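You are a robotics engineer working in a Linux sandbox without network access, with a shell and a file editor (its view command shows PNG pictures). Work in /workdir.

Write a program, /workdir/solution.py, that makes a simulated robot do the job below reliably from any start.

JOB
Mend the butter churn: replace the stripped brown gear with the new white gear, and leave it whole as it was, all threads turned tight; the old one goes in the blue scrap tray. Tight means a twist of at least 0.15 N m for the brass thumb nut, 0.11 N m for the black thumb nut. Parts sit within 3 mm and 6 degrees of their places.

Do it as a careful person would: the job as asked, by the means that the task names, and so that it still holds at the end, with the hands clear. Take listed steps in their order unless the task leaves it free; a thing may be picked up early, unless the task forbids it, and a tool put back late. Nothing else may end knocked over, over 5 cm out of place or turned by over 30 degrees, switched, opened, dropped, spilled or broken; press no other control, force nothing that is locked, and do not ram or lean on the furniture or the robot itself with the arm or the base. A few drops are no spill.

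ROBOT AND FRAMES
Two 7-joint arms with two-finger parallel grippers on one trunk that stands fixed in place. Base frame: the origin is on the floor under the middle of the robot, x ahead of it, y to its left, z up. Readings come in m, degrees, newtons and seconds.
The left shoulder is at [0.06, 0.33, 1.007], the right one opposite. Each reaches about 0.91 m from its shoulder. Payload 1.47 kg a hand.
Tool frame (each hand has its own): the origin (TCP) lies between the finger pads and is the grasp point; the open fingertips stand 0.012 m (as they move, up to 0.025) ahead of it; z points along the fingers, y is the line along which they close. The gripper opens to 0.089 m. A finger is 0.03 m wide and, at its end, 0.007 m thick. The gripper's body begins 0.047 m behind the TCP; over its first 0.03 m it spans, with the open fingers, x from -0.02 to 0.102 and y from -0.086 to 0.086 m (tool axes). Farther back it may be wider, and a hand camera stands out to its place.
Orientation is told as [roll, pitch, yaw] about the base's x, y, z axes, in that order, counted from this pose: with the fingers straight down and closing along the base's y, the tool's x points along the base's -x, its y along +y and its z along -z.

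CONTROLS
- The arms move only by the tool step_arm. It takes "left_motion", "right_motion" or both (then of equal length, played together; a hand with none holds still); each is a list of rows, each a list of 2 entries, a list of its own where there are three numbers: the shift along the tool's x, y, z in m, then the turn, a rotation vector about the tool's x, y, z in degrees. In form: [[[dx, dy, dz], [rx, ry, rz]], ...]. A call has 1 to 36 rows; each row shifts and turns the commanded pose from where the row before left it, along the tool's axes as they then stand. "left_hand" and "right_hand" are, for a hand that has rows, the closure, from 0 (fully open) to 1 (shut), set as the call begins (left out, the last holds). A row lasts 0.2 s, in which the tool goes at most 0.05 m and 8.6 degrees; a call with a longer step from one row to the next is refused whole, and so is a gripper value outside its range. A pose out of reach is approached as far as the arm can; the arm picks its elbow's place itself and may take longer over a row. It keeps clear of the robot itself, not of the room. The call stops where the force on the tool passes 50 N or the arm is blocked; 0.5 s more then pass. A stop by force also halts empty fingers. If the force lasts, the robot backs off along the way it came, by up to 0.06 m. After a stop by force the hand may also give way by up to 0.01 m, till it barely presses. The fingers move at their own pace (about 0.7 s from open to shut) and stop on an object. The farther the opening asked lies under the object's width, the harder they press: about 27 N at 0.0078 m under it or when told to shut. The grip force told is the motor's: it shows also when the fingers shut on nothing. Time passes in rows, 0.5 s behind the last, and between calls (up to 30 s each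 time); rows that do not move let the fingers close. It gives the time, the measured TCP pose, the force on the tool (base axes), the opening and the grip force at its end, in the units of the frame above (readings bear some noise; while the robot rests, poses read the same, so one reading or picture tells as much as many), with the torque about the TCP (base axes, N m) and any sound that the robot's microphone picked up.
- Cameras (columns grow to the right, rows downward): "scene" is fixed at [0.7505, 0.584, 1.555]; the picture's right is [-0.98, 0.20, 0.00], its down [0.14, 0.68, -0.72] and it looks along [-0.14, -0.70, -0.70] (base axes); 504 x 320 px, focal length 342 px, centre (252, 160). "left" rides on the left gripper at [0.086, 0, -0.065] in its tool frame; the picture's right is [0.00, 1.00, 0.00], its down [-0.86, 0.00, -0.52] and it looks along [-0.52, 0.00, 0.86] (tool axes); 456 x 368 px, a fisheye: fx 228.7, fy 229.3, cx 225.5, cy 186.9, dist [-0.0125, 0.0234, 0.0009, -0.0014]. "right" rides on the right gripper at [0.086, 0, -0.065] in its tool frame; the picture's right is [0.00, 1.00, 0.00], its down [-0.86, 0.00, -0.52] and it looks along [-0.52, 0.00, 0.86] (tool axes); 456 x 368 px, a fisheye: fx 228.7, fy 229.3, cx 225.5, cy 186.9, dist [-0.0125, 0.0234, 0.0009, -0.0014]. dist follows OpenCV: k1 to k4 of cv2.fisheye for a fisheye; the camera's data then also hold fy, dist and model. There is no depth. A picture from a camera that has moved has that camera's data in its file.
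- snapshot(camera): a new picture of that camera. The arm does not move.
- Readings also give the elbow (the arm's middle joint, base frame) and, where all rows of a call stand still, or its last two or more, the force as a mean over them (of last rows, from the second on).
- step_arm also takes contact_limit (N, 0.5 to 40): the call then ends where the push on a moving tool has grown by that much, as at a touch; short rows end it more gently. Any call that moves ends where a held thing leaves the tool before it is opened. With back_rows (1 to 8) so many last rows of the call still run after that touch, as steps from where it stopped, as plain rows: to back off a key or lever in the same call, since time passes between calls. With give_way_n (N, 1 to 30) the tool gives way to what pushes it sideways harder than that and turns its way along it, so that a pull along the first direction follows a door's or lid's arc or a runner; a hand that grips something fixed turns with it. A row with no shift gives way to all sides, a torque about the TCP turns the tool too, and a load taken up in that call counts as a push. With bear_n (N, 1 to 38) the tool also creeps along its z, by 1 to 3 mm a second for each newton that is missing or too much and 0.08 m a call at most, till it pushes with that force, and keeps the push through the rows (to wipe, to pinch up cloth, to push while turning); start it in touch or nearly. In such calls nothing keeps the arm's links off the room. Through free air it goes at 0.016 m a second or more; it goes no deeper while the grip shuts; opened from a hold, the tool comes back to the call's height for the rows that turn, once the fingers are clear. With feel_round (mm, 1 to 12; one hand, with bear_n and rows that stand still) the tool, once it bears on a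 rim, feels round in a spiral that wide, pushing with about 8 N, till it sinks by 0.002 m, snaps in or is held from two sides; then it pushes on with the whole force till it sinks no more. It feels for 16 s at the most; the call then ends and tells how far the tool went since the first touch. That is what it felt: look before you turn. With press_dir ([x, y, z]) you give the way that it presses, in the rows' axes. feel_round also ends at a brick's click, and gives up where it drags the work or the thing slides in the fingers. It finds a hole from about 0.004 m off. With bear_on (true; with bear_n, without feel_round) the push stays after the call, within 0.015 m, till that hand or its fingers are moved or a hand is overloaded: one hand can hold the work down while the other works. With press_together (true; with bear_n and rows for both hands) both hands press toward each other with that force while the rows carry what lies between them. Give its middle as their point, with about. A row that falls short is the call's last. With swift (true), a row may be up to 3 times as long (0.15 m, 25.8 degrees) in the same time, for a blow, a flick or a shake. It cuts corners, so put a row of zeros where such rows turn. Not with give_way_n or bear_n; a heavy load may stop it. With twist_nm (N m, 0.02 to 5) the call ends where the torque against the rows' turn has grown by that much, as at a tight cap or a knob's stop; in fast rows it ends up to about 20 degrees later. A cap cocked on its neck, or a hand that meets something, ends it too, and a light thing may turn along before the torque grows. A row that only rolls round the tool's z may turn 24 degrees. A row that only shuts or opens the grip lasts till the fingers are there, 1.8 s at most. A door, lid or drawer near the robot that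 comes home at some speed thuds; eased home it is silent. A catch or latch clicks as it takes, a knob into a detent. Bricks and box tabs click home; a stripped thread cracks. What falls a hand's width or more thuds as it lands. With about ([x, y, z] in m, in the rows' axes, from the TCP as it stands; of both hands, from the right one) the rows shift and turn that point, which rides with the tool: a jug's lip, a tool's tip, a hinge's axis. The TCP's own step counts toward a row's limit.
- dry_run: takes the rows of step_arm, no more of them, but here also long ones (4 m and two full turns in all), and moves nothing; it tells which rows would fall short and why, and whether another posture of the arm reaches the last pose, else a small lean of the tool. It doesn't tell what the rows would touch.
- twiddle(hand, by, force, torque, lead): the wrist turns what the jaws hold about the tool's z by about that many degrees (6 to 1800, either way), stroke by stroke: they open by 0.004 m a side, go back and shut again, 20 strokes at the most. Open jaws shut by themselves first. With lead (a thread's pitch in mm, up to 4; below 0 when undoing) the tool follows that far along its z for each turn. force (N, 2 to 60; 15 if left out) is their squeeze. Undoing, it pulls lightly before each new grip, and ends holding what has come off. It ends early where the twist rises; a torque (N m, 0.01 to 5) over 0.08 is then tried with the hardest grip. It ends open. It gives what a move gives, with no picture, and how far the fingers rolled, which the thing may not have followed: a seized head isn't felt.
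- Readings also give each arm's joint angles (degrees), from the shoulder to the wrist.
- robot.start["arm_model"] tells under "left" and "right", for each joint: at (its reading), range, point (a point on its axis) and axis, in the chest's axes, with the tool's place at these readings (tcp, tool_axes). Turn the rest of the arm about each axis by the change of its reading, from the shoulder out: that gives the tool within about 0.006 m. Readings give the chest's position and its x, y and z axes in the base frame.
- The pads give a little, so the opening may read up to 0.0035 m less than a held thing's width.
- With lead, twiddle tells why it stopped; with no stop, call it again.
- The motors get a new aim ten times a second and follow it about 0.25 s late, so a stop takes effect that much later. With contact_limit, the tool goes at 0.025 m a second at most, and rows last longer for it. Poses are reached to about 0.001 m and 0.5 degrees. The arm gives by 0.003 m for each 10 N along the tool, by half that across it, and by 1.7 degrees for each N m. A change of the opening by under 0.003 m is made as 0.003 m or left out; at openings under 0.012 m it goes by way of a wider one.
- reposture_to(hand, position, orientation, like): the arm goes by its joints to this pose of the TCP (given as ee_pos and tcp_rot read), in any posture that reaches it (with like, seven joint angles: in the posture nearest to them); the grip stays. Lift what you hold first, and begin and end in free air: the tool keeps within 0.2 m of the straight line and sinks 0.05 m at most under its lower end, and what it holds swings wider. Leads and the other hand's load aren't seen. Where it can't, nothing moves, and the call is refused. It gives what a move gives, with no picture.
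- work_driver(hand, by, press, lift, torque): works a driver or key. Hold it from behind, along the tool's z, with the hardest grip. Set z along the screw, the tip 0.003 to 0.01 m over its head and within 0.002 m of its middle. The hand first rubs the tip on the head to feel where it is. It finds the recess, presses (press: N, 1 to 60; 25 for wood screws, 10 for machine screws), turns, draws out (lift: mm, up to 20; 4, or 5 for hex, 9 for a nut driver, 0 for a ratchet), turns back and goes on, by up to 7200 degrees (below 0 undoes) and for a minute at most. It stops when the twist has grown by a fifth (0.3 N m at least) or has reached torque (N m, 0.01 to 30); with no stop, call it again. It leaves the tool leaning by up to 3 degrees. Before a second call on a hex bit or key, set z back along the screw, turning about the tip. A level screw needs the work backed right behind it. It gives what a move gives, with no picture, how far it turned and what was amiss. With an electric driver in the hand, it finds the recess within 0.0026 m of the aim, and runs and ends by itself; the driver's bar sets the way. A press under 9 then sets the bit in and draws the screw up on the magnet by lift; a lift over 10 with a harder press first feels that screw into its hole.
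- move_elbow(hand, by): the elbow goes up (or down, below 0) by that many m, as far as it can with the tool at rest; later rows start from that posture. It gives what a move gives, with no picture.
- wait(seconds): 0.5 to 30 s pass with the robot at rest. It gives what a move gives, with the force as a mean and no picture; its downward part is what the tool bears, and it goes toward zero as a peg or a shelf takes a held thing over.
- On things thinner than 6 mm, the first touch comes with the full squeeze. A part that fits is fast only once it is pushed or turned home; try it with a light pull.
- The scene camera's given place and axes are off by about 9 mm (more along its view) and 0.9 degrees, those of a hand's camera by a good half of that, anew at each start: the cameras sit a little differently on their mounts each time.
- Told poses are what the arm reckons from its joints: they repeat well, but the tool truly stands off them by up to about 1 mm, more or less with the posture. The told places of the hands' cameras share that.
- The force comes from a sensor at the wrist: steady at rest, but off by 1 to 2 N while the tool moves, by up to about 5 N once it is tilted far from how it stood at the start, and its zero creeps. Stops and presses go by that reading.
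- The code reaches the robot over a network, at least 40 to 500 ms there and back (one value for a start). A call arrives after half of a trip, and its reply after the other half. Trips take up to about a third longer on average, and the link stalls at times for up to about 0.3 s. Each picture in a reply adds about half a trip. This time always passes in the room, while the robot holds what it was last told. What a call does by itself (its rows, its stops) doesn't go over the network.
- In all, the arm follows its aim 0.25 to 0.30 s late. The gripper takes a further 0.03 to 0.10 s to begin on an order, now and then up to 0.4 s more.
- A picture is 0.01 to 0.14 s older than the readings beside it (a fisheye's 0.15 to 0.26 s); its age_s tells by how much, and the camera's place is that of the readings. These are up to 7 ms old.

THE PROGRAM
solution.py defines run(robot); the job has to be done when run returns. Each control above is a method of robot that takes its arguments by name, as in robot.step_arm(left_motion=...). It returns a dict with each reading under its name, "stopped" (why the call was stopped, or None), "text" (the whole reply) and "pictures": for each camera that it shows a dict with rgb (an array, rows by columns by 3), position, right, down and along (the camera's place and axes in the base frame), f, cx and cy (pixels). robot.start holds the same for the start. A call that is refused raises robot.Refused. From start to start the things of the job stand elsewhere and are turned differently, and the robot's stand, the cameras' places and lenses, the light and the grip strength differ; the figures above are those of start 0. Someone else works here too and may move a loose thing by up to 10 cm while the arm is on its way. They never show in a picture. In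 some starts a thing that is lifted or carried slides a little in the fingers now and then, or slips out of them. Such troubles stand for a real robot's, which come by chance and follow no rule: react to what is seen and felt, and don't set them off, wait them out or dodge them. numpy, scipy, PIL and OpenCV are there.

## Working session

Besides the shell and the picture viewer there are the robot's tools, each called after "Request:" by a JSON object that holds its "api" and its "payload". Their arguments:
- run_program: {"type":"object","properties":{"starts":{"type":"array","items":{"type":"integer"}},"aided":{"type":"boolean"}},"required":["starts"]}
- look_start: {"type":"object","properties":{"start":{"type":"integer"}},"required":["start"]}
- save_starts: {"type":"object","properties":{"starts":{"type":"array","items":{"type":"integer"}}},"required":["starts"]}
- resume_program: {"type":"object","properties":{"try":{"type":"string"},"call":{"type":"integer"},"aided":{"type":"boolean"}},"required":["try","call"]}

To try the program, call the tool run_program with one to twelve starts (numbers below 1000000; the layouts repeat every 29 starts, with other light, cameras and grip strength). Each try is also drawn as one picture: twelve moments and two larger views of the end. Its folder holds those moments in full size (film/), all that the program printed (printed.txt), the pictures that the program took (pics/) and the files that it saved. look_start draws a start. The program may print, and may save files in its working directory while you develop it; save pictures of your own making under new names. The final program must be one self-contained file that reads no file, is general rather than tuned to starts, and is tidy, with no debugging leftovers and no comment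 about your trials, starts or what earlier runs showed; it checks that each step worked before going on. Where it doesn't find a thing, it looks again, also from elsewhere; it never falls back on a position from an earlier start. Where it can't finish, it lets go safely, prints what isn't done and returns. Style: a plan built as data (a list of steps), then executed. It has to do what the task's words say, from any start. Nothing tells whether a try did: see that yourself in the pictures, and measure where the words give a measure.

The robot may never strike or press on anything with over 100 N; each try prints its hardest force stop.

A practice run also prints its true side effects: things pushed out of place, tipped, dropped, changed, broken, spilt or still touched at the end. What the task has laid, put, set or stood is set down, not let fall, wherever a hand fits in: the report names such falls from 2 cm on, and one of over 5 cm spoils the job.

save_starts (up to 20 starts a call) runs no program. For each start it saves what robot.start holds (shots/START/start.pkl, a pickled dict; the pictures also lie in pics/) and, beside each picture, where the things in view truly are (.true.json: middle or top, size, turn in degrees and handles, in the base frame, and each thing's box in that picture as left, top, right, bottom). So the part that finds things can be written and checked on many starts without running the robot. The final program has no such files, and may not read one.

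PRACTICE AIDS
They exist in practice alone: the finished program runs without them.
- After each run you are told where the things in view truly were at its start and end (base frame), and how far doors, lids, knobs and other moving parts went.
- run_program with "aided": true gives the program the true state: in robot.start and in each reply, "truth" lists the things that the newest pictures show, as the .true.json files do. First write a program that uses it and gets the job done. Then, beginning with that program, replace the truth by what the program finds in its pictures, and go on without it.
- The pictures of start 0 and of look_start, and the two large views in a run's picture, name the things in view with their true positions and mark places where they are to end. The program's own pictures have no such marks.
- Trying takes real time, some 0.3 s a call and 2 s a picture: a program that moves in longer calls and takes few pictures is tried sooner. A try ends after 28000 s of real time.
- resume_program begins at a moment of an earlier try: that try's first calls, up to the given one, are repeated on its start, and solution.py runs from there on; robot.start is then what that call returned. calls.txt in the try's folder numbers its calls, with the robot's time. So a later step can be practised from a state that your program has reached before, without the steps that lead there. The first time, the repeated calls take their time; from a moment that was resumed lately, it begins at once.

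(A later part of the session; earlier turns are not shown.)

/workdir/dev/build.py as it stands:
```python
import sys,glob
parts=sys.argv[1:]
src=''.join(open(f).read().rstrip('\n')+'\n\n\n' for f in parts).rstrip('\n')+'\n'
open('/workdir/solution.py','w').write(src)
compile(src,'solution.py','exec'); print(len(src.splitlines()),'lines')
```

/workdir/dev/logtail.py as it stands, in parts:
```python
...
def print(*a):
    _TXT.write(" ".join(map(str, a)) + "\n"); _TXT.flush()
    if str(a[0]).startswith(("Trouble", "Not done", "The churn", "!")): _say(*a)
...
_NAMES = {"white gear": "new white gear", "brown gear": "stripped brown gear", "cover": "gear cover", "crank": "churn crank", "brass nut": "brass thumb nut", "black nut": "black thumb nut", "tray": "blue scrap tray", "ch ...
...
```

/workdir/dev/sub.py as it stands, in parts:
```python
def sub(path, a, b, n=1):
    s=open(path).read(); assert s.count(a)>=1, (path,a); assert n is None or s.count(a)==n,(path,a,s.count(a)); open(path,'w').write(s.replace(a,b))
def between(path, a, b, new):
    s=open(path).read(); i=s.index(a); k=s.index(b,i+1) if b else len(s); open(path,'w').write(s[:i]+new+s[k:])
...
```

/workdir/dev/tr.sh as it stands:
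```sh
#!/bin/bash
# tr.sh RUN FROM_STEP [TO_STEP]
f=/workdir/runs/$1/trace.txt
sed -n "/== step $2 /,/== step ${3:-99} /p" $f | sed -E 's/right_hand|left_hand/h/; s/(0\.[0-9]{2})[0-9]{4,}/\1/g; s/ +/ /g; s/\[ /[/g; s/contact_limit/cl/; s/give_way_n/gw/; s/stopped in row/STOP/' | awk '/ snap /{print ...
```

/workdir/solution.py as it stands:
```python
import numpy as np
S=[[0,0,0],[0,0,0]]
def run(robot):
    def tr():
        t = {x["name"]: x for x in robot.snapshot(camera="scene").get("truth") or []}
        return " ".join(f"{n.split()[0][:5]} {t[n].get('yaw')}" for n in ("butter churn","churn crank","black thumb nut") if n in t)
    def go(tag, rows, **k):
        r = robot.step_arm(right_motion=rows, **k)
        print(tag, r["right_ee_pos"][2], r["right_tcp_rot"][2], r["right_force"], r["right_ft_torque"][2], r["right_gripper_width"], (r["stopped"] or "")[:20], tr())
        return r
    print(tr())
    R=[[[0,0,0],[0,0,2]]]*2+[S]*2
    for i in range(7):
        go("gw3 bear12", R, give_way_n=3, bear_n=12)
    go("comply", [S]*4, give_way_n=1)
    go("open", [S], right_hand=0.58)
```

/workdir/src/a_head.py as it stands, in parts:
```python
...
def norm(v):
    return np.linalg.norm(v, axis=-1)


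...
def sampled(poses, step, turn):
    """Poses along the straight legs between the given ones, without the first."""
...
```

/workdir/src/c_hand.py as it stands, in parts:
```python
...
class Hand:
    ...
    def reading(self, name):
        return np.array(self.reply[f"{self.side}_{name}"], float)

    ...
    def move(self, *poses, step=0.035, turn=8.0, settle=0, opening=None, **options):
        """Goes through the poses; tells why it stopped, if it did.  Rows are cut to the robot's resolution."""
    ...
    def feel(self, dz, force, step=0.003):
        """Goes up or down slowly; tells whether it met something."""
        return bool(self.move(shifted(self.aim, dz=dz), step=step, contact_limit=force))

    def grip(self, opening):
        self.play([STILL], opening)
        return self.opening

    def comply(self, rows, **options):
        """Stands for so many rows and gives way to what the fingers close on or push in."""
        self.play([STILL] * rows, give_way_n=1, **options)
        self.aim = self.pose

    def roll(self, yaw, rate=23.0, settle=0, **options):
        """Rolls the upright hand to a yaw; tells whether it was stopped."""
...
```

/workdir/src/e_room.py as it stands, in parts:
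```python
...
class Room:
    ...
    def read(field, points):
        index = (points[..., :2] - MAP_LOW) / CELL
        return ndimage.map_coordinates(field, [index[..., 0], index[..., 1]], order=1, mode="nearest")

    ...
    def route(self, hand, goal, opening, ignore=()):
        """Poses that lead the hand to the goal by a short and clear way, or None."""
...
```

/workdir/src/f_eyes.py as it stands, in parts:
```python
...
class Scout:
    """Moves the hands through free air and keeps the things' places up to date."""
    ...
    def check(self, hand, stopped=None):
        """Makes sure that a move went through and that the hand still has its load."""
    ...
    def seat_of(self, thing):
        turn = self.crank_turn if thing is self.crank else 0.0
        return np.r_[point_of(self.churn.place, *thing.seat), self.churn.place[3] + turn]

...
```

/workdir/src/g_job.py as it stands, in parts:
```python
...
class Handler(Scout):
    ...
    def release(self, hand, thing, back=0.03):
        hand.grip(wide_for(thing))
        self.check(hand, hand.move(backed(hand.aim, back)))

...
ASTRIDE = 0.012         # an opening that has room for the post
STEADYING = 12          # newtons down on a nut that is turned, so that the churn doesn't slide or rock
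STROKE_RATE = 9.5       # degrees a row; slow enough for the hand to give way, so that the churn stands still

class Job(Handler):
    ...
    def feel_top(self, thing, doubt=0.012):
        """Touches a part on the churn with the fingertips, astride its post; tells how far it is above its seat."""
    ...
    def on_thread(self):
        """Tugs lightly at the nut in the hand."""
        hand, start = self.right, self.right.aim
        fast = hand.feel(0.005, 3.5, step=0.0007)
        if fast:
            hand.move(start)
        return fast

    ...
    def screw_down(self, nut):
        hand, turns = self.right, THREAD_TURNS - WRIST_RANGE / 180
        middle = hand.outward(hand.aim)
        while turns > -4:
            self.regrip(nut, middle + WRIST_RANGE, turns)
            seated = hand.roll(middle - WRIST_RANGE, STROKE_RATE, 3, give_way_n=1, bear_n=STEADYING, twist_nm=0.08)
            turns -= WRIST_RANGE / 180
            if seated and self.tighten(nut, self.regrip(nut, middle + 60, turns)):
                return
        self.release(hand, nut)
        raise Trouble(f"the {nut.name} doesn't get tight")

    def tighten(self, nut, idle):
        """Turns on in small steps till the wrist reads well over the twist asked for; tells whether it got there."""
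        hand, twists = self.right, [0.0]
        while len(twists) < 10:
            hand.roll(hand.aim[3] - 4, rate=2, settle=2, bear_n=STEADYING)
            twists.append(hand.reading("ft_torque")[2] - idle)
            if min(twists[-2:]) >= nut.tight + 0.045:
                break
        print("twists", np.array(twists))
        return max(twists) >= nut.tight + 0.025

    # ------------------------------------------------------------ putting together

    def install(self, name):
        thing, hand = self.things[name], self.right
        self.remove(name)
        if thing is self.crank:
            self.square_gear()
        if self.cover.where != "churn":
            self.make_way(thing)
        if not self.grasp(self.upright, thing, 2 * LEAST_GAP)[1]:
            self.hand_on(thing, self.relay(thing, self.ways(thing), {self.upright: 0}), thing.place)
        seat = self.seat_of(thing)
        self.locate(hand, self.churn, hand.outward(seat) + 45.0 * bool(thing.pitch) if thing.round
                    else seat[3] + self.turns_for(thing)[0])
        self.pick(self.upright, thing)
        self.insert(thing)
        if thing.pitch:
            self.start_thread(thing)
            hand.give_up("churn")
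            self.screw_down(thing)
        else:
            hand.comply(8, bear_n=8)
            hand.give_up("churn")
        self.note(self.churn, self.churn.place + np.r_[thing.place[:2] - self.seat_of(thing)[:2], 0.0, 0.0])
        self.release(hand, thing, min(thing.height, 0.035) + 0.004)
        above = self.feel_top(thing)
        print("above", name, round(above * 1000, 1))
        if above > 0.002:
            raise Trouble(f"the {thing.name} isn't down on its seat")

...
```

```bash
cd /workdir && cat dev/sub.py && python3 - <<'EOF'
exec(open('dev/sub.py').read())
sub(G,"STEADYING = 12          # newtons down on a nut that is turned, so that the churn doesn't slide or rock\n","")
sub(G,"fast = hand.feel(0.005, 3.5, step=0.0007)","fast = hand.feel(0.01, 3.5, step=0.0007)")
sub(G,"give_way_n=1, bear_n=STEADYING, twist_nm=0.08)","give_way_n=1, twist_nm=0.08)")
between(G,"    def tighten(self, nut, idle):","    # ------------------------------------------------------------ putting together",'''    def tighten(self, nut, idle):
        """Turns on in small steps till the wrist reads well over the twist asked for; tells whether it got there.

        The hand bears down meanwhile, so that the churn neither slides nor rocks.
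        """
        hand, twists = self.right, [0.0]
        while len(twists) < 14 and min(twists[-2:]) < nut.tight + 0.045:
            hand.roll(hand.aim[3] - 4, rate=2, settle=2, give_way_n=3, bear_n=6)
            twists.append(hand.reading("ft_torque")[2] - idle)
        hand.comply(4)
        print("twists", np.array(twists))
        return sorted(twists)[-2] >= nut.tight + 0.025

''')
sub(G,"""            hand.comply(8, bear_n=8)
""","""            hand.comply(8, bear_n=8)
            hand.comply(4)
""")
EOF
sed -n '/def tighten/,/def install/p' src/g_job.py; python3 dev/resume.py 033_start84 10; python3 dev/build.py src/*.py dev/logtail.py /tmp/res.py
```

```text
def sub(path, a, b, n=1):
    s=open(path).read(); assert s.count(a)>=1, (path,a); assert n is None or s.count(a)==n,(path,a,s.count(a)); open(path,'w').write(s.replace(a,b))
def between(path, a, b, new):
    s=open(path).read(); i=s.index(a); k=s.index(b,i+1) if b else len(s); open(path,'w').write(s[:i]+new+s[k:])
A,B,C,D,E,F,G,H=['/workdir/src/'+n+'.py' for n in 'a_head b_things c_hand d_vision e_room f_eyes g_job h_run'.split()]
    def tighten(self, nut, idle):
        """Turns on in small steps till the wrist reads well over the twist asked for; tells whether it got there.

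        The hand bears down meanwhile, so that the churn neither slides nor rocks.
        """
        hand, twists = self.right, [0.0]
        while len(twists) < 14 and min(twists[-2:]) < nut.tight + 0.045:
            hand.roll(hand.aim[3] - 4, rate=2, settle=2, give_way_n=3, bear_n=6)
            twists.append(hand.reading("ft_torque")[2] - idle)
        hand.comply(4)
        print("twists", np.array(twists))
        return sorted(twists)[-2] >= nut.tight + 0.025

    # ------------------------------------------------------------ putting together

    def install(self, name):
resume at call 219
1578 lines
```

Request:
{"api": "resume_program", "payload": {"try": "033_start84", "call": 219, "aided": true}}

```text
start 84: the program ran to its end; ended at 978 s after 201 calls; force stops 0; side effects: none; picture: runs/037_start84/film.png
truly, at the start (base frame, m): butter churn middle [0.724, -0.221, 0.855], turned -101.0 degrees; new white gear middle [0.745, -0.052, 0.77], turned -133.0 degrees; gear cover middle [0.717, -0.259, 0.917], turned -101.0 degrees; churn crank middle [0.706, -0.315, 0.963], turned -101.0 degrees; brass thumb nut middle [0.724, -0.222, 0.929], turned -101.0 degrees; black thumb nut middle [0.712, -0.284, 0.969], turned -101.0 degrees; stripped brown gear middle [0.712, -0.284, 0.93], turned -101.0 degrees; churn scrap top [0.692, 0.225, 0.744], turned -75.0 degrees
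truly, at the end (base frame, m): butter churn middle [0.723, -0.22, 0.855], turned -101.0 degrees; new white gear middle [0.71, -0.284, 0.93], turned -104.0 degrees; gear cover middle [0.714, -0.259, 0.917], turned -102.0 degrees; churn crank middle [0.703, -0.314, 0.963], turned -104.0 degrees; black thumb nut middle [0.711, -0.284, 0.969], turned -87.0 degrees; stripped brown gear middle [0.691, 0.224, 0.774], turned -14.0 degrees; churn scrap top [0.692, 0.225, 0.744], turned -75.0 degrees
truly, parts that move: wheelie bin lid turns from 0 (shut) to 110 (open) degrees: -0 at the start, -0 to -0 on the way, -0 at the end
! crank -0.2
The churn is mended.
```

```bash
cd /workdir && W=40 bash dev/tr.sh 037_start84 10 | grep -E "tighten|twists|above|on_thread|install>comply|install>release|Trouble|start_thread>roll" | cut -c1-190
```

```text
#230 t550 r attempt>install>comply 8r {'gw': 1, 'bear_n': 8} p[0.7173 -0.26 0.9394] r[0. 0.1 -101.5] F[-1. -0.4 6.2] T[0.04 -0.21 0.03] w0.058 j3 25.4 
#231 t551 r attempt>install>comply 4r {'gw': 1} p[0.7173 -0.26 0.9394] r[0. 0.1 -101.5] F[-0.9 -0.1 6.3] T[-0.02 -0.19 0.02] w0.058 j3 25.4 
#232 t553 r install>release>grip 1r {'h': 0.05} p[0.7173 -0.26 0.9394] r[0. 0.1 -101.5] F[-0.3 -0.1 -0.4] T[0.01 -0.04 0. ] w0.0836 j3 25.4 
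#233 t554 r install>release>move 1r {} p[0.7164 -0.2598 0.9477] r[-0.6 -0.1 -101. ] F[-0.4 -0.1 -0.5] T[0.01 -0.05 0. ] w0.0836 j3 25.4 
above cover -0.1
#251 t596 r install>start_thread>roll 36r {'gw': 1, 'bear_n': 4, 'twist_nm': 0.08} p[0.7238 -0.2218 0.9543] r[-0.2 0.2 33.9] F[1.2 -0.2 2.8] T[-0.02 -0.02 0.02] w0.0237 j3 -23.2 
#252 t599 r on_thread>feel>move 15r {'cl': 3.5} p[0.7236 -0.2217 0.9543] r[-0.2 0.2 34.2] F[-1.2 0.4 -1.1] T[-0.02 -0.07 -0.02] w0.0237 j3 -23.1 STOP 11 (right hand): the force on the tool c
#253 t600 r start_thread>on_thread>move 1r {} p[0.7236 -0.2217 0.9543] r[-0.2 0.2 34.2] F[-0.9 0.6 -0.8] T[-0.06 -0.09 -0.02] w0.0237 j3 -23.1 
#295 t712 r screw_down>tighten>roll 4r {'gw': 3, 'bear_n': 6} p[0.724 -0.2213 0.951 ] r[0.1 0.3 -114.2] F[-3.1 -1. 6.5] T[-0.05 -0.04 0.14] w0.0237 j3 11.5 
#296 t714 r screw_down>tighten>roll 4r {'gw': 3, 'bear_n': 6} p[0.7241 -0.2212 0.9508] r[-0.1 0. -118. ] F[-2.5 -1.5 5.7] T[0.11 0.12 0.05] w0.0241 j3 10.9 
#297 t715 r screw_down>tighten>roll 4r {'gw': 3, 'bear_n': 6} p[0.7241 -0.2209 0.9505] r[-0.1 0.1 -121.9] F[-1.3 0. 6.2] T[-0.02 -0.01 0.16] w0.0241 j3 10.3 
#298 t717 r screw_down>tighten>roll 4r {'gw': 3, 'bear_n': 6} p[0.7241 -0.2208 0.9502] r[0. 0.2 -125.9] F[-0.8 0.4 5.2] T[0.04 0.03 0.11] w0.0241 j3 9.6 
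#299 t718 r screw_down>tighten>roll 4r {'gw': 3, 'bear_n': 6} p[0.7241 -0.2209 0.9497] r[0.1 0.2 -129.9] F[-1.4 0.2 6.5] T[0.04 -0.01 0.09] w0.0237 j3 9.0 
#300 t720 r screw_down>tighten>roll 4r {'gw': 3, 'bear_n': 6} p[0.7241 -0.2209 0.9494] r[0.1 0.4 -133.7] F[-1.2 0.4 6.4] T[-0.02 0. 0.08] w0.0237 j3 8.4 
#301 t721 r screw_down>tighten>roll 4r {'gw': 3, 'bear_n': 6} p[0.7243 -0.2209 0.9492] r[0.1 0.1 -137.9] F[-1.2 0. 6.4] T[0.01 0. 0.08] w0.0237 j3 7.6 
#302 t723 r screw_down>tighten>roll 4r {'gw': 3, 'bear_n': 6} p[0.7244 -0.2209 0.9489] r[0.2 0.1 -141.5] F[-1.3 -0.2 6.4] T[0.04 -0.02 0.21] w0.0237 j3 7.0 
#303 t724 r screw_down>tighten>roll 4r {'gw': 3, 'bear_n': 6} p[0.7244 -0.2209 0.9488] r[0.1 0.2 -145.4] F[-1.6 0. 6.4] T[0.03 -0.04 0.2 ] w0.0237 j3 6.4 
#304 t726 r screw_down>tighten>comply 4r {'gw': 1} p[0.7244 -0.2209 0.9488] r[0. 0. -145.4] F[2.2 1.1 0.9] T[-0.08 -0.09 0.05] w0.0237 j3 6.4 
twists [0. 0.14 0.05 0.16 0.11 0.09 0.08 0.08 0.21 0.2 ]
#305 t727 r install>release>grip 1r {'h': 0.43} p[0.7237 -0.2217 0.9478] r[0. 0. -145.4] F[-0.6 0. -0.4] T[0. -0.08 0. ] w0.0497 j3 6.4 
#306 t728 r install>release>move 1r {} p[0.7241 -0.2211 0.9672] r[0. 0.1 -145.4] F[-0.5 0.1 -0.2] T[-0.01 -0.07 0. ] w0.0497 j3 6.4 
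above brass nut 0.1
#339 t788 r attempt>install>comply 8r {'gw': 1, 'bear_n': 8} p[0.7115 -0.2838 0.9702] r[0.4 0.1 -102.3] F[0.7 0.3 7.2] T[0.02 -0.02 -0.01] w0.03 j3 14.5 
#340 t789 r attempt>install>comply 4r {'gw': 1} p[0.7114 -0.2838 0.9702] r[0.4 0.1 -102.3] F[0.7 0. 7.5] T[0.05 0.01 0. ] w0.03 j3 14.5 
#341 t790 r install>release>grip 1r {'h': 0.36} p[0.7114 -0.2838 0.9701] r[0.3 0.1 -102.3] F[-0.4 0.1 -0.5] T[-0.01 -0.05 0. ] w0.056 j3 14.5 
#342 t792 r install>release>move 2r {} p[0.7104 -0.2838 1.0027] r[-0.1 -0.1 -102.3] F[-0.2 0. -0.1] T[0.01 -0.02 -0.01] w0.056 j3 14.4 
above crank -0.8
#365 t841 r install>start_thread>roll 36r {'gw': 1, 'bear_n': 4, 'twist_nm': 0.08} p[0.7117 -0.2825 0.9941] r[0.4 -0.3 29. ] F[-0.5 0.2 3.6] T[-0.06 -0.06 0.01] w0.0248 j3 -18.7 
#366 t843 r on_thread>feel>move 15r {'cl': 3.5} p[0.7117 -0.2824 0.9941] r[0.2 0. 29.3] F[-1.2 0.1 -1.6] T[-0.01 -0.08 0. ] w0.0248 j3 -18.7 STOP 11 (right hand): the force on the tool chang
#367 t844 r start_thread>on_thread>move 1r {} p[0.7117 -0.2824 0.9941] r[0.2 -0.1 29.3] F[-0.8 0. -0.8] T[0. -0.07 -0.01] w0.0248 j3 -18.7 
#409 t959 r screw_down>tighten>roll 4r {'gw': 3, 'bear_n': 6} p[0.7111 -0.2825 0.9901] r[0.1 0. -119.4] F[-2.6 -0.6 6. ] T[-0.16 -0.16 0.16] w0.0248 j3 10.4 
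#410 t961 r screw_down>tighten>roll 4r {'gw': 3, 'bear_n': 6} p[0.7112 -0.2825 0.9901] r[0. -0.1 -123.3] F[-2.7 -0.4 5.1] T[-0.07 -0.14 0.16] w0.0248 j3 9.7 
#411 t962 r screw_down>tighten>comply 4r {'gw': 1} p[0.7109 -0.2825 0.9901] r[0.1 0. -123.3] F[2.8 1. 1.2] T[-0.05 -0.13 -0.02] w0.0248 j3 9.8 
twists [0. 0.16 0.16]
#412 t963 r install>release>grip 1r {'h': 0.42} p[0.7102 -0.2833 0.9892] r[0.1 0. -123.3] F[-0.8 0.3 -0.4] T[-0.04 -0.12 0. ] w0.0516 j3 9.8 
#413 t964 r install>release>move 1r {} p[0.7105 -0.2836 1.0102] r[0.1 0.1 -123.4] F[-0.9 0.2 -0.5] T[-0.02 -0.13 0. ] w0.0516 j3 9.7 
above black nut 0.0
```

```bash
cd /workdir && python3 - <<'EOF'
exec(open('dev/sub.py').read())
between(G,"    def tighten(self, nut, idle):","    # ------------------------------------------------------------ putting together",'''    def tighten(self, nut, idle):
        """Turns on in small steps till the wrist reads well over the twist asked for; tells whether it got there.

        The hand bears down, so that the churn neither slides nor rocks, as long as the fingertips stay clear of it.
        """
        hand, twists, lowest = self.right, [0.0, 0.0], self.right.aim[2] - 0.0025
        while len(twists) < 15 and min(twists[-2:]) < nut.tight + 0.045 and hand.aim[2] > lowest:
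            hand.roll(hand.aim[3] - 4, rate=2, settle=2, give_way_n=3, bear_n=4)
            twists.append(hand.reading("ft_torque")[2] - idle)
        hand.comply(4)
        print("twists", np.array(twists))
        return sorted(twists)[-2] >= nut.tight + 0.025

''')
sub(G,"""            hand.comply(8, bear_n=8)
            hand.comply(4)
""","""            hand.comply(8, bear_n=6)
""")
sub(G,"""        self.release(hand, thing, min(thing.height, 0.035) + 0.004)
        above = self.feel_top(thing)""","""        self.release(hand, thing, min(thing.height, 0.025) + 0.014)
        above = self.feel_top(thing)""")
EOF
cat dev/carries.py | head -40; sed -n 1,60p dev/env.py
```

```text
import sys,glob,re,numpy as np
for d in sorted(sum((glob.glob('/workdir/runs/'+p) for p in sys.argv[1:]),[])):
    out=[];cur=None;grab=None;prev=None;path=0
    for l in open(d+'/trace.txt'):
        if l.startswith('== step'): cur=l.split("'")[1].replace(' ','')[:6] if "'" in l else None
        m=re.search(r"^#\d+ t(\d+) (.) (\S+) .*?p\[(.*?)\] r\[(.*?)\] F\[(.*?)\].* w([0-9.]+)",l)
        if not m: continue
        t,who,p,F,w=int(m[1]),m[3],np.array([*map(float,m[4].split())]),[*map(float,m[6].split())],float(m[7])
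        if re.search(r"(pick|centre)>seize>grip",who) or 'take_off>seize' in who: grab=None; base=(t,p,'T' if 'take_off' not in who else 'C')
        if re.search(r"pick>move|take_off>feel>move",who) and grab is None and prev is not None: grab=(prev[0],prev[1],base[2]); path=0
        if grab: path+=np.linalg.norm(p-prev[1])
        if grab and 'left the tool' in l:
            out.append(f"**SLIP {cur} {grab[2]} dt{t-grab[0]} path{path*100:.0f} rise{(p[2]-grab[1][2])*100:.0f} {who.split('>')[0]} w{w}"); grab=None
        elif grab and 'put>feel' in who:
            z0={'cover':.7635,'browng':.786,'whiteg':.786}.get(cur,.768); dz=(p[2]-z0)*1000
            if dz>1.8 and not (cur=='browng' and dz<5.5): out.append(f"slide {cur} dt{t-grab[0]} {dz:.1f}")
            grab=None
        elif grab and 'release' in who:
            z0={'cover':.9355,'whiteg':.946,'crank':.970}.get(cur); dz=(p[2]-z0)*1000 if z0 else 0
            if dz>2: out.append(f"slide-in {cur} dt{t-grab[0]} {dz:.1f}")
            grab=None
        prev=(t,p)
    if out: print(d[-11:],' | '.join(out))
import pickle,sys,time,glob,os
exec(''.join(open(f).read() for f in sorted(glob.glob('/workdir/src/*.py'))))
np.set_printoptions(precision=4,suppress=True,linewidth=200)
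def tr(entry,name):
    l=[t for t in entry['truth'] if t['name']==name]
    return l[0] if l else None
def draw(view,marks,place,span=1.5,scale=4,pad=12):
    e=edges(view,marks,place,span)
    px=view.pixels(e[:,:3]@yawed(place[3]).T+place[:3])
    if len(px)==0: return np.zeros((50,50,3),'u1')
    lo=np.maximum(px.min(0).astype(int)-pad,0); hi=px.max(0).astype(int)+pad
    im=cv2.resize(np.ascontiguousarray(view.picture['rgb'][lo[1]:hi[1],lo[0]:hi[0],::-1]),None,fx=scale,fy=scale,interpolation=cv2.INTER_CUBIC)
    for p,q,w in zip(px,e[:,3:5],e[:,7]):
        cv2.circle(im,tuple(((p-lo+0.5)*scale*16).astype(int)),20,(0,255,0),-1,cv2.LINE_AA,4)
        if w>0.3: cv2.circle(im,tuple(((q-lo+0.5)*scale*16).astype(int)),14,(255,0,0),-1,cv2.LINE_AA,4)
    return im
def sheet(ims,path='/tmp/m.png',width=2000):
    rows=[[]]
    for im in ims:
        if sum(i.shape[1] for i in rows[-1])+im.shape[1]>width and rows[-1]: rows.append([])
        rows[-1].append(im)
    H=sum(max(i.shape[0] for i in r) for r in rows); W=np.zeros((H,max(sum(i.shape[1] for i in r) for r in rows),3),'u1'); y=0
    for r in rows:
        x=0
        for i in r: W[y:y+i.shape[0],x:x+i.shape[1]]=i; x+=i.shape[1]
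        y+=max(i.shape[0] for i in r)
    cv2.imwrite(path,W)
def logs(pattern='02[456]_start*'):
    for d in sorted(glob.glob('/workdir/runs/'+pattern)):
        yield d.split('start')[-1], pickle.load(open(d+'/log.pkl','rb'))
def true_place(log,name):
    """place of a thing from the first entry that lists it"""
    for e in log:
        if name=='churn':
            a,b=tr(e,'brass thumb nut'),tr(e,'black thumb nut')
            if a and b: return np.r_[(np.array(a['centre'][:2])+b['centre'][:2])/2,0.74,a['yaw']]
        elif tr(e,name): t=tr(e,name); return np.r_[(t.get('centre') or t['top'])[:2],0.74,t['yaw']]
def top_view(job,label='',k=2.6,extra=()):
    r=job.room; im=np.full(r.open.shape+(3,),255,'u1'); im[r.inland>0]=(170,205,225); im[r.open<0]=(150,150,150)
    im=cv2.resize(im,None,fx=k,fy=k,interpolation=cv2.INTER_NEAREST)
    P=lambda p: (((p[...,:2]-MAP_LOW)/CELL+0.5)*k)[...,::-1].astype(np.int32)
    col={'churn':(0,0,200),'tray':(200,80,0),'white gear':(255,255,255),'brown gear':(0,80,140),'cover':(0,0,255),'crank':(90,90,90),'brass nut':(0,190,230),'black nut':(0,0,0)}
    for t in job.things.values():
        if t.where!='churn':
            for so in t.solids:
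                q=P(placed(so.outline(0.004)[0],t.place)); cv2.fillPoly(im,[q],col[t.name]); cv2.polylines(im,[q],True,(0,0,0))
    for h in (job.left,job.right):
        cv2.circle(im,tuple(map(int,P(h.shoulder))),int(0.72/CELL*k),(0,160,0)); cv2.circle(im,tuple(map(int,P(h.aim))),4,(255,0,255),-1)
    for p in extra: cv2.circle(im,tuple(map(int,P(p))),2,(0,120,0),-1)
    im=np.ascontiguousarray(im[int(30*k):int(185*k),int(55*k):int(305*k)][::-1,::-1]); cv2.putText(im,label,(5,20),0,0.6,(0,0,0),2); return im
class _Start:
    def __init__(self,start): self.start=start
def job_at(run,step,cls=None,robot=None):
    n,S=pickle.load(open(f'/workdir/runs/{run}/ckpt.pkl','rb'))[step]; d=pickle.load(open(f'/workdir/runs/{run}/log.pkl','rb'))
    job=(cls or Job)((robot or _Start)(d['start'])); vars(job).update(S['job']); vars(job.room).update(S['room'])
    for n,s in S['things'].items():
        for k in ('where','place'): setattr(job.things[n],k,s[k])
    for side in ('left','right'):
        h=getattr(job,side); vars(h).update(S[side]); h.held=h.held and job.things[h.held]
    return job,d['log']
```

```bash
cd /workdir && cat > dev/droptail.py <<'EOF'
# ---- development only: lets things fall on the way
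_RNG, _P, _DROPS = np.random.default_rng(int(time.time())), 0.4, {}
_go = Scout.go
def _dropping(self, hand, goal, opening=None, ignore=(), settle=0):
    thing = hand.held
    if thing and thing.name != "cover" and _DROPS.get(thing.name, 0) < 2 and _RNG.random() < _P and norm(goal[:3] - hand.aim[:3]) > 0.08:
        path = self.room.route(hand, goal, hand.opening, ignore)
        poses = sampled([hand.aim, *path], 0.01, 4.0)
        k = _RNG.integers(1, len(poses) - 1)
        hand.move(*poses[:k:3], poses[k])
        at = hand.held_place
        hand.move(poses[min(k + 5, len(poses) - 1)], opening=thing.width + 0.007)
        hand.grip(0.0)
        _DROPS[thing.name] = _DROPS.get(thing.name, 0) + 1
        self.robot._r.wait(seconds=2); self.robot.n += 2
        t = [t for t in self.robot._r.snapshot(camera="scene").get("truth") or [] if t["name"] == _NAMES[thing.name]]
        print("! drop", thing.name, "from", at[:3].round(3), "off seat", round(float(norm(at[:2] - self.seat_of(thing)[:2])), 3), "to", t and (t[0]["centre"], t[0].get("tilt")))
        self.check(hand)
    _go(self, hand, goal, opening, ignore, settle)
Scout.go = _dropping
ATTEMPTS = 4
EOF
python3 dev/build.py src/*.py dev/logtail.py dev/droptail.py; grep -n "tilt" -m3 runs/033_start77/trace.txt | cut -c1-200; python3 - <<'EOF'
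import pickle
d=pickle.load(open('/workdir/runs/033_start77/log.pkl','rb'))
print(d['log'][5]['truth'][:3])
EOF
```

```text
1583 lines
[{'name': 'butter churn', 'centre': [0.682, -0.247, 0.855], 'size': [0.187, 0.116, 0.23], 'yaw': -99.0, 'tilt': 0, 'foot_top_z': [0.74, 0.97]}, {'name': 'new white gear', 'centre': [0.808, 0.037, 0.77], 'size': [0.047, 0.047, 0.06], 'yaw': 47.0, 'tilt': 0, 'foot_top_z': [0.74, 0.8]}, {'name': 'gear cover', 'centre': [0.676, -0.286, 0.917], 'size': [0.108, 0.058, 0.01], 'yaw': -99.0, 'tilt': 0, 'foot_top_z': [0.912, 0.922]}]
```

Request:
{"api": "run_program", "payload": {"starts": [87,88,89,90,91,92,93,94], "aided": true}}

```text
start 87: the program ran to its end; ended at 468 s after 220 calls; force stops 0; side effects: none; picture: runs/038_start87/film.png
truly, at the start (base frame, m): butter churn middle [0.626, -0.189, 0.855], turned -106.0 degrees; new white gear middle [0.843, 0.022, 0.77], turned 73.0 degrees; gear cover middle [0.615, -0.227, 0.917], turned -106.0 degrees; churn crank middle [0.6, -0.281, 0.963], turned -106.0 degrees; brass thumb nut middle [0.626, -0.19, 0.929], turned -106.0 degrees; black thumb nut middle [0.609, -0.251, 0.969], turned -106.0 degrees; stripped brown gear middle [0.609, -0.251, 0.93], turned -106.0 degrees; churn scrap top [0.619, 0.16, 0.744], turned -95.0 degrees
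truly, at the end (base frame, m): butter churn middle [0.626, -0.188, 0.855], turned -106.0 degrees; new white gear middle [0.843, 0.022, 0.77], turned 73.0 degrees; gear cover middle [0.669, -0.521, 0.745], turned 160.0 degrees; churn crank middle [0.678, -0.417, 0.762], turned 165.0 degrees; brass thumb nut middle [0.58, -0.477, 0.747], turned 35.0 degrees; black thumb nut middle [0.579, -0.4, 0.748], turned 138.0 degrees; stripped brown gear middle [0.605, 0.106, 0.772], turned -36.0 degrees; churn scrap top [0.619, 0.161, 0.744], turned -95.0 degrees
! drop crank from [ 0.676 -0.429  0.784] off seat 0.191 to ([0.678, -0.417, 0.762], 0)
Trouble at 'take off the crank': the crank has slipped out of the right hand
! drop brown gear from [0.613 0.074 0.786] off seat 0.324 to ([0.605, 0.106, 0.772], 70)
Trouble at 'put the brown gear in the tray': the brown gear has slipped out of the right hand
Trouble at 'put the brown gear in the tray': the brown gear can't be made out
Trouble at 'put the brown gear in the tray': the brown gear can't be made out
Trouble at 'put the brown gear in the tray': the brown gear can't be made out
Not done: put the brown gear in the tray; fit the white gear; stand the churn where it stood; fit the cover; screw on the brass nut; fit the crank; screw on the black nut; point the crank as it was; take the hands away

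start 88: the program ran to its end; ended at 679 s after 304 calls; force stops 0; side effects: none; picture: runs/038_start88/film.png
truly, at the start (base frame, m): butter churn middle [0.71, -0.173, 0.855], turned -106.0 degrees; new white gear middle [0.797, 0.103, 0.77], turned -151.0 degrees; gear cover middle [0.7, -0.211, 0.917], turned -106.0 degrees; churn crank middle [0.684, -0.266, 0.963], turned -106.0 degrees; brass thumb nut middle [0.71, -0.175, 0.929], turned -106.0 degrees; black thumb nut middle [0.693, -0.235, 0.969], turned -106.0 degrees; stripped brown gear middle [0.693, -0.235, 0.93], turned -106.0 degrees; churn scrap top [0.674, 0.277, 0.744], turned -86.0 degrees
truly, at the end (base frame, m): butter churn middle [0.689, -0.197, 0.855], turned -152.0 degrees; new white gear middle [0.66, -0.02, 0.77], turned 26.0 degrees; gear cover middle [0.746, -0.34, 0.745], turned 150.0 degrees; churn crank middle [0.614, 0.004, 0.762], turned -149.0 degrees; brass thumb nut middle [0.623, -0.339, 0.747], turned 106.0 degrees; black thumb nut middle [0.681, -0.426, 0.752], turned 122.0 degrees; stripped brown gear middle [0.674, 0.276, 0.774], turned -47.0 degrees; churn scrap top [0.674, 0.277, 0.744], turned -86.0 degrees
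! drop black nut from [ 0.642 -0.259  0.997] off seat 0.056 to ([0.681, -0.426, 0.752], 87)
Trouble at 'take off the black nut': the black nut has slipped out of the right hand
! drop brown gear from [0.635 0.13  0.786] off seat 0.369 to ([0.637, 0.124, 0.77], 0)
Trouble at 'put the brown gear in the tray': the brown gear has slipped out of the left hand
! drop brown gear from [0.64  0.132 0.786] off seat 0.37 to ([0.638, 0.137, 0.77], 0)
Trouble at 'put the brown gear in the tray': the brown gear has slipped out of the left hand
! drop white gear from [0.731 0.1   0.772] off seat 0.336 to ([0.727, 0.091, 0.77], 0)
Trouble at 'fit the white gear': the white gear has slipped out of the left hand
! drop white gear from [0.643 0.095 0.778] off seat 0.333 to ([0.626, 0.105, 0.77], 0)
Trouble at 'fit the white gear': the white gear has slipped out of the left hand
Trouble at 'fit the white gear': the white gear isn't down on its seat
Trouble at 'fit the white gear': the white gear has slipped out of the right hand
Not done: fit the white gear; stand the churn where it stood; fit the cover; screw on the brass nut; fit the crank; screw on the black nut; point the crank as it was; take the hands away

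start 89: the program ran to its end; ended at 717 s after 287 calls; force stops 0; side effects: churn gear on the floor; picture: runs/038_start89/film.png
truly, at the start (base frame, m): butter churn middle [0.741, -0.33, 0.855], turned -142.0 degrees; new white gear middle [0.888, -0.11, 0.77], turned -100.0 degrees; gear cover middle [0.71, -0.354, 0.917], turned -142.0 degrees; churn crank middle [0.666, -0.389, 0.963], turned -142.0 degrees; brass thumb nut middle [0.74, -0.331, 0.929], turned -142.0 degrees; black thumb nut middle [0.691, -0.37, 0.969], turned -142.0 degrees; stripped brown gear middle [0.691, -0.37, 0.93], turned -142.0 degrees; churn scrap top [0.644, 0.11, 0.744], turned -56.0 degrees; blue scrap tray middle [0.644, 0.11, 0.751], turned -56.0 degrees
truly, at the end (base frame, m): butter churn middle [0.741, -0.329, 0.855], turned -141.0 degrees; new white gear middle [0.494, -0.566, 0.016], turned -167.0 degrees; gear cover middle [0.609, -0.189, 0.745], turned -170.0 degrees; churn crank middle [0.64, -0.554, 0.762], turned 161.0 degrees; brass thumb nut middle [0.595, -0.474, 0.747], turned -41.0 degrees; black thumb nut middle [0.873, -0.555, 0.752], turned 177.0 degrees; stripped brown gear middle [0.644, 0.11, 0.774], turned 73.0 degrees; churn scrap top [0.644, 0.11, 0.744], turned -56.0 degrees
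! drop black nut from [ 0.69  -0.39   0.993] off seat 0.02 to ([0.873, -0.555, 0.752], 87)
Trouble at 'take off the black nut': the black nut has slipped out of the right hand
! drop brown gear from [ 0.687 -0.353  0.997] off seat 0.017 to ([0.603, -0.09, 0.77], 0)
Trouble at 'put the brown gear in the tray': the brown gear has slipped out of the right hand
! drop brown gear from [ 0.606 -0.061  0.768] off seat 0.32 to ([0.595, -0.033, 0.77], 0)
Trouble at 'put the brown gear in the tray': the brown gear has slipped out of the right hand
! drop white gear from [ 0.665 -0.293  0.93 ] off seat 0.081 to ([0.494, -0.566, 0.016], 108)
Trouble at 'fit the white gear': the white gear has slipped out of the right hand
Trouble at 'fit the white gear': the white gear is nowhere to be seen
Trouble at 'fit the white gear': the right hand can't get a view of the white gear
Trouble at 'fit the white gear': the right hand can't get a view of the white gear
Not done: fit the white gear; stand the churn where it stood; fit the cover; screw on the brass nut; fit the crank; screw on the black nut; point the crank as it was; take the hands away

start 90: the program ran to its end; ended at 600 s after 284 calls; force stops 0; side effects: none; picture: runs/038_start90/film.png
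truly, at the start (base frame, m): butter churn middle [0.603, -0.123, 0.855], turned -67.0 degrees; new white gear middle [0.754, -0.137, 0.77], turned 127.0 degrees; gear cover middle [0.619, -0.159, 0.917], turned -67.0 degrees; churn crank middle [0.64, -0.211, 0.963], turned -67.0 degrees; brass thumb nut middle [0.604, -0.124, 0.929], turned -67.0 degrees; black thumb nut middle [0.628, -0.182, 0.969], turned -67.0 degrees; stripped brown gear middle [0.628, -0.182, 0.93], turned -67.0 degrees; churn scrap top [0.807, 0.213, 0.744], turned -118.0 degrees
truly, at the end (base frame, m): butter churn middle [0.603, -0.122, 0.855], turned -67.0 degrees; new white gear middle [0.809, -0.064, 0.756], turned 100.0 degrees; gear cover middle [0.731, -0.385, 0.745], turned -180.0 degrees; churn crank middle [0.595, -0.37, 0.762], turned -179.0 degrees; brass thumb nut middle [0.668, -0.309, 0.747], turned 171.0 degrees; black thumb nut middle [0.559, -0.283, 0.752], turned -70.0 degrees; stripped brown gear middle [0.807, 0.214, 0.774], turned 6.0 degrees; churn scrap top [0.807, 0.213, 0.744], turned -118.0 degrees
! drop black nut from [ 0.613 -0.215  0.995] off seat 0.037 to ([0.559, -0.283, 0.752], 87)
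Trouble at 'take off the black nut': the black nut has slipped out of the right hand
! drop brown gear from [0.654 0.129 0.772] off seat 0.312 to ([0.648, 0.142, 0.77], 0)
Trouble at 'put the brown gear in the tray': the brown gear has slipped out of the left hand
! drop brown gear from [0.671 0.158 0.773] off seat 0.342 to ([0.676, 0.159, 0.77], 0)
Trouble at 'put the brown gear in the tray': the brown gear has slipped out of the left hand
! drop white gear from [ 0.752 -0.165  0.807] off seat 0.124 to ([0.809, -0.064, 0.756], 108)
Trouble at 'fit the white gear': the white gear has slipped out of the right hand
Trouble at 'fit the white gear': the white gear can't be made out
Trouble at 'fit the white gear': the white gear can't be made out
Trouble at 'fit the white gear': the white gear can't be made out
Not done: fit the white gear; stand the churn where it stood; fit the cover; screw on the brass nut; fit the crank; screw on the black nut; point the crank as it was; take the hands away

start 91: the program ran to its end; ended at 246 s after 94 calls; force stops 0; side effects: churn crank nut on the floor; picture: runs/038_start91/film.png
truly, at the start (base frame, m): butter churn middle [0.669, -0.22, 0.855], turned -89.0 degrees; new white gear middle [0.802, 0.001, 0.77], turned -166.0 degrees; gear cover middle [0.669, -0.26, 0.917], turned -89.0 degrees; churn crank middle [0.669, -0.316, 0.963], turned -89.0 degrees; brass thumb nut middle [0.669, -0.222, 0.929], turned -89.0 degrees; black thumb nut middle [0.669, -0.285, 0.969], turned -89.0 degrees; stripped brown gear middle [0.669, -0.285, 0.93], turned -89.0 degrees; churn scrap top [0.706, 0.305, 0.744], turned -90.0 degrees
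truly, at the end (base frame, m): butter churn middle [0.669, -0.22, 0.855], turned -89.0 degrees; new white gear middle [0.802, 0.001, 0.77], turned -166.0 degrees; gear cover middle [0.669, -0.26, 0.917], turned -89.0 degrees; churn crank middle [0.669, -0.317, 0.963], turned -89.0 degrees; brass thumb nut middle [0.669, -0.222, 0.929], turned -89.0 degrees; black thumb nut middle [0.475, 0.0, 0.012], turned 62.0 degrees; stripped brown gear middle [0.669, -0.285, 0.93], turned -89.0 degrees; churn scrap top [0.706, 0.305, 0.744], turned -90.0 degrees
! drop black nut from [ 0.624 -0.265  0.972] off seat 0.048 to ([0.475, 0.0, 0.012], 87)
Trouble at 'take off the black nut': the black nut has slipped out of the right hand
Trouble at 'take off the black nut': the right hand can't get a view of the black nut
Trouble at 'take off the black nut': the right hand can't get a view of the black nut
Trouble at 'take off the black nut': the right hand can't get a view of the black nut
Not done: take off the black nut; take off the crank; take off the brass nut; take off the cover; put the brown gear in the tray; fit the white gear; stand the churn where it stood; fit the cover; screw on the brass nut; fit the crank; screw on the black nut; point the crank as it was; take the hands away

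start 92: the program ran to its end; ended at 575 s after 248 calls; force stops 0; side effects: none; picture: runs/038_start92/film.png
truly, at the start (base frame, m): butter churn middle [0.688, -0.193, 0.855], turned -127.0 degrees; new white gear middle [0.849, -0.252, 0.77], turned -127.0 degrees; gear cover middle [0.664, -0.224, 0.917], turned -127.0 degrees; churn crank middle [0.631, -0.27, 0.963], turned -127.0 degrees; brass thumb nut middle [0.687, -0.194, 0.929], turned -127.0 degrees; black thumb nut middle [0.649, -0.244, 0.969], turned -127.0 degrees; stripped brown gear middle [0.649, -0.244, 0.93], turned -127.0 degrees; churn scrap top [0.74, 0.189, 0.744], turned -98.0 degrees
truly, at the end (base frame, m): butter churn middle [0.688, -0.192, 0.855], turned -126.0 degrees; new white gear middle [0.849, -0.252, 0.77], turned -127.0 degrees; gear cover middle [0.654, -0.008, 0.745], turned -150.0 degrees; churn crank middle [0.666, -0.498, 0.762], turned 162.0 degrees; brass thumb nut middle [0.716, -0.397, 0.747], turned -1.0 degrees; black thumb nut middle [0.642, -0.399, 0.748], turned 68.0 degrees; stripped brown gear middle [0.615, 0.125, 0.756], turned -79.0 degrees; churn scrap top [0.74, 0.189, 0.744], turned -98.0 degrees
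truly, parts that move: wheelie bin lid turns from 0 (shut) to 110 (open) degrees: -0 at the start, -0 to -0 on the way, -0 at the end
! drop crank from [ 0.668 -0.498  0.773] off seat 0.253 to ([0.666, -0.498, 0.762], 0)
Trouble at 'take off the crank': the crank has slipped out of the right hand
! drop brown gear from [0.666 0.119 0.785] off seat 0.365 to ([0.655, 0.112, 0.77], 0)
Trouble at 'put the brown gear in the tray': the brown gear has slipped out of the left hand
! drop brown gear from [0.692 0.145 0.784] off seat 0.393 to ([0.615, 0.125, 0.756], 108)
Trouble at 'put the brown gear in the tray': the brown gear has slipped out of the left hand
Trouble at 'put the brown gear in the tray': the brown gear can't be made out
Trouble at 'put the brown gear in the tray': the brown gear can't be made out
Not done: put the brown gear in the tray; fit the white gear; stand the churn where it stood; fit the cover; screw on the brass nut; fit the crank; screw on the black nut; point the crank as it was; take the hands away

start 93: the program ran to its end; ended at 458 s after 224 calls; force stops 0; side effects: churn worn gear was dropped, not set down; picture: runs/038_start93/film.png
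truly, at the start (base frame, m): butter churn middle [0.699, -0.197, 0.855], turned -87.0 degrees; new white gear middle [0.675, 0.093, 0.77], turned -60.0 degrees; gear cover middle [0.701, -0.236, 0.917], turned -87.0 degrees; churn crank middle [0.704, -0.293, 0.963], turned -87.0 degrees; brass thumb nut middle [0.699, -0.198, 0.929], turned -87.0 degrees; black thumb nut middle [0.702, -0.261, 0.969], turned -87.0 degrees; stripped brown gear middle [0.702, -0.261, 0.93], turned -87.0 degrees; churn scrap top [0.752, 0.402, 0.744], turned -91.0 degrees
truly, at the end (base frame, m): butter churn middle [0.699, -0.197, 0.855], turned -86.0 degrees; new white gear middle [0.675, 0.093, 0.77], turned -60.0 degrees; gear cover middle [0.581, -0.024, 0.745], turned -140.0 degrees; churn crank middle [0.657, -0.068, 0.751], turned 71.0 degrees; brass thumb nut middle [0.564, -0.115, 0.747], turned 154.0 degrees; black thumb nut middle [0.587, -0.319, 0.748], turned -174.0 degrees; stripped brown gear middle [0.601, -0.254, 0.756], turned 144.0 degrees; churn scrap top [0.752, 0.402, 0.744], turned -91.0 degrees
! drop black nut from [ 0.578 -0.312  0.865] off seat 0.134 to ([0.587, -0.319, 0.748], 0)
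Trouble at 'take off the black nut': the black nut has slipped out of the right hand
! drop crank from [ 0.618 -0.183  0.899] off seat 0.115 to ([0.657, -0.068, 0.751], 160)
Trouble at 'take off the crank': the crank has slipped out of the right hand
! drop brown gear from [ 0.65  -0.214  0.958] off seat 0.07 to ([0.601, -0.254, 0.756], 108)
Trouble at 'put the brown gear in the tray': the brown gear has slipped out of the right hand
Trouble at 'put the brown gear in the tray': the brown gear can't be made out
Trouble at 'put the brown gear in the tray': the brown gear can't be made out
Trouble at 'put the brown gear in the tray': the brown gear can't be made out
Not done: put the brown gear in the tray; fit the white gear; stand the churn where it stood; fit the cover; screw on the brass nut; fit the crank; screw on the black nut; point the crank as it was; take the hands away

start 94: the program ran to its end; ended at 482 s after 225 calls; force stops 0; side effects: churn worn gear was dropped, not set down; picture: runs/038_start94/film.png
truly, at the start (base frame, m): butter churn middle [0.682, -0.209, 0.855], turned -72.0 degrees; new white gear middle [0.868, -0.075, 0.77], turned 40.0 degrees; gear cover middle [0.694, -0.246, 0.917], turned -72.0 degrees; churn crank middle [0.712, -0.3, 0.963], turned -72.0 degrees; brass thumb nut middle [0.682, -0.21, 0.929], turned -72.0 degrees; black thumb nut middle [0.702, -0.27, 0.969], turned -72.0 degrees; stripped brown gear middle [0.702, -0.27, 0.93], turned -72.0 degrees; churn scrap top [0.679, 0.186, 0.744], turned -117.0 degrees
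truly, at the end (base frame, m): butter churn middle [0.682, -0.209, 0.855], turned -71.0 degrees; new white gear middle [0.868, -0.075, 0.77], turned 40.0 degrees; gear cover middle [0.76, -0.458, 0.745], turned -170.0 degrees; churn crank middle [0.814, -0.288, 0.753], turned 42.0 degrees; brass thumb nut middle [0.694, -0.406, 0.752], turned -152.0 degrees; black thumb nut middle [0.608, -0.33, 0.752], turned 90.0 degrees; stripped brown gear middle [1.026, -0.457, 0.756], turned 39.0 degrees; churn scrap top [0.679, 0.186, 0.744], turned -117.0 degrees
! drop black nut from [ 0.633 -0.38   0.963] off seat 0.129 to ([0.642, -0.383, 0.752], 87)
Trouble at 'take off the black nut': the black nut has slipped out of the right hand
! drop crank from [ 0.682 -0.347  0.914] off seat 0.078 to ([0.814, -0.288, 0.753], 90)
Trouble at 'take off the crank': the crank has slipped out of the right hand
Trouble at 'take off the brass nut': the brass nut has slipped out of the right hand
! drop brown gear from [ 0.69  -0.219  0.982] off seat 0.054 to ([1.028, -0.456, 0.756], 107)
Trouble at 'put the brown gear in the tray': the brown gear has slipped out of the right hand
Trouble at 'put the brown gear in the tray': the brown gear can't be made out
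Trouble at 'put the brown gear in the tray': the brown gear can't be made out
Trouble at 'put the brown gear in the tray': the brown gear can't be made out
Not done: put the brown gear in the tray; fit the white gear; stand the churn where it stood; fit the cover; screw on the brass nut; fit the crank; screw on the black nut; point the crank as it was; take the hands away
```

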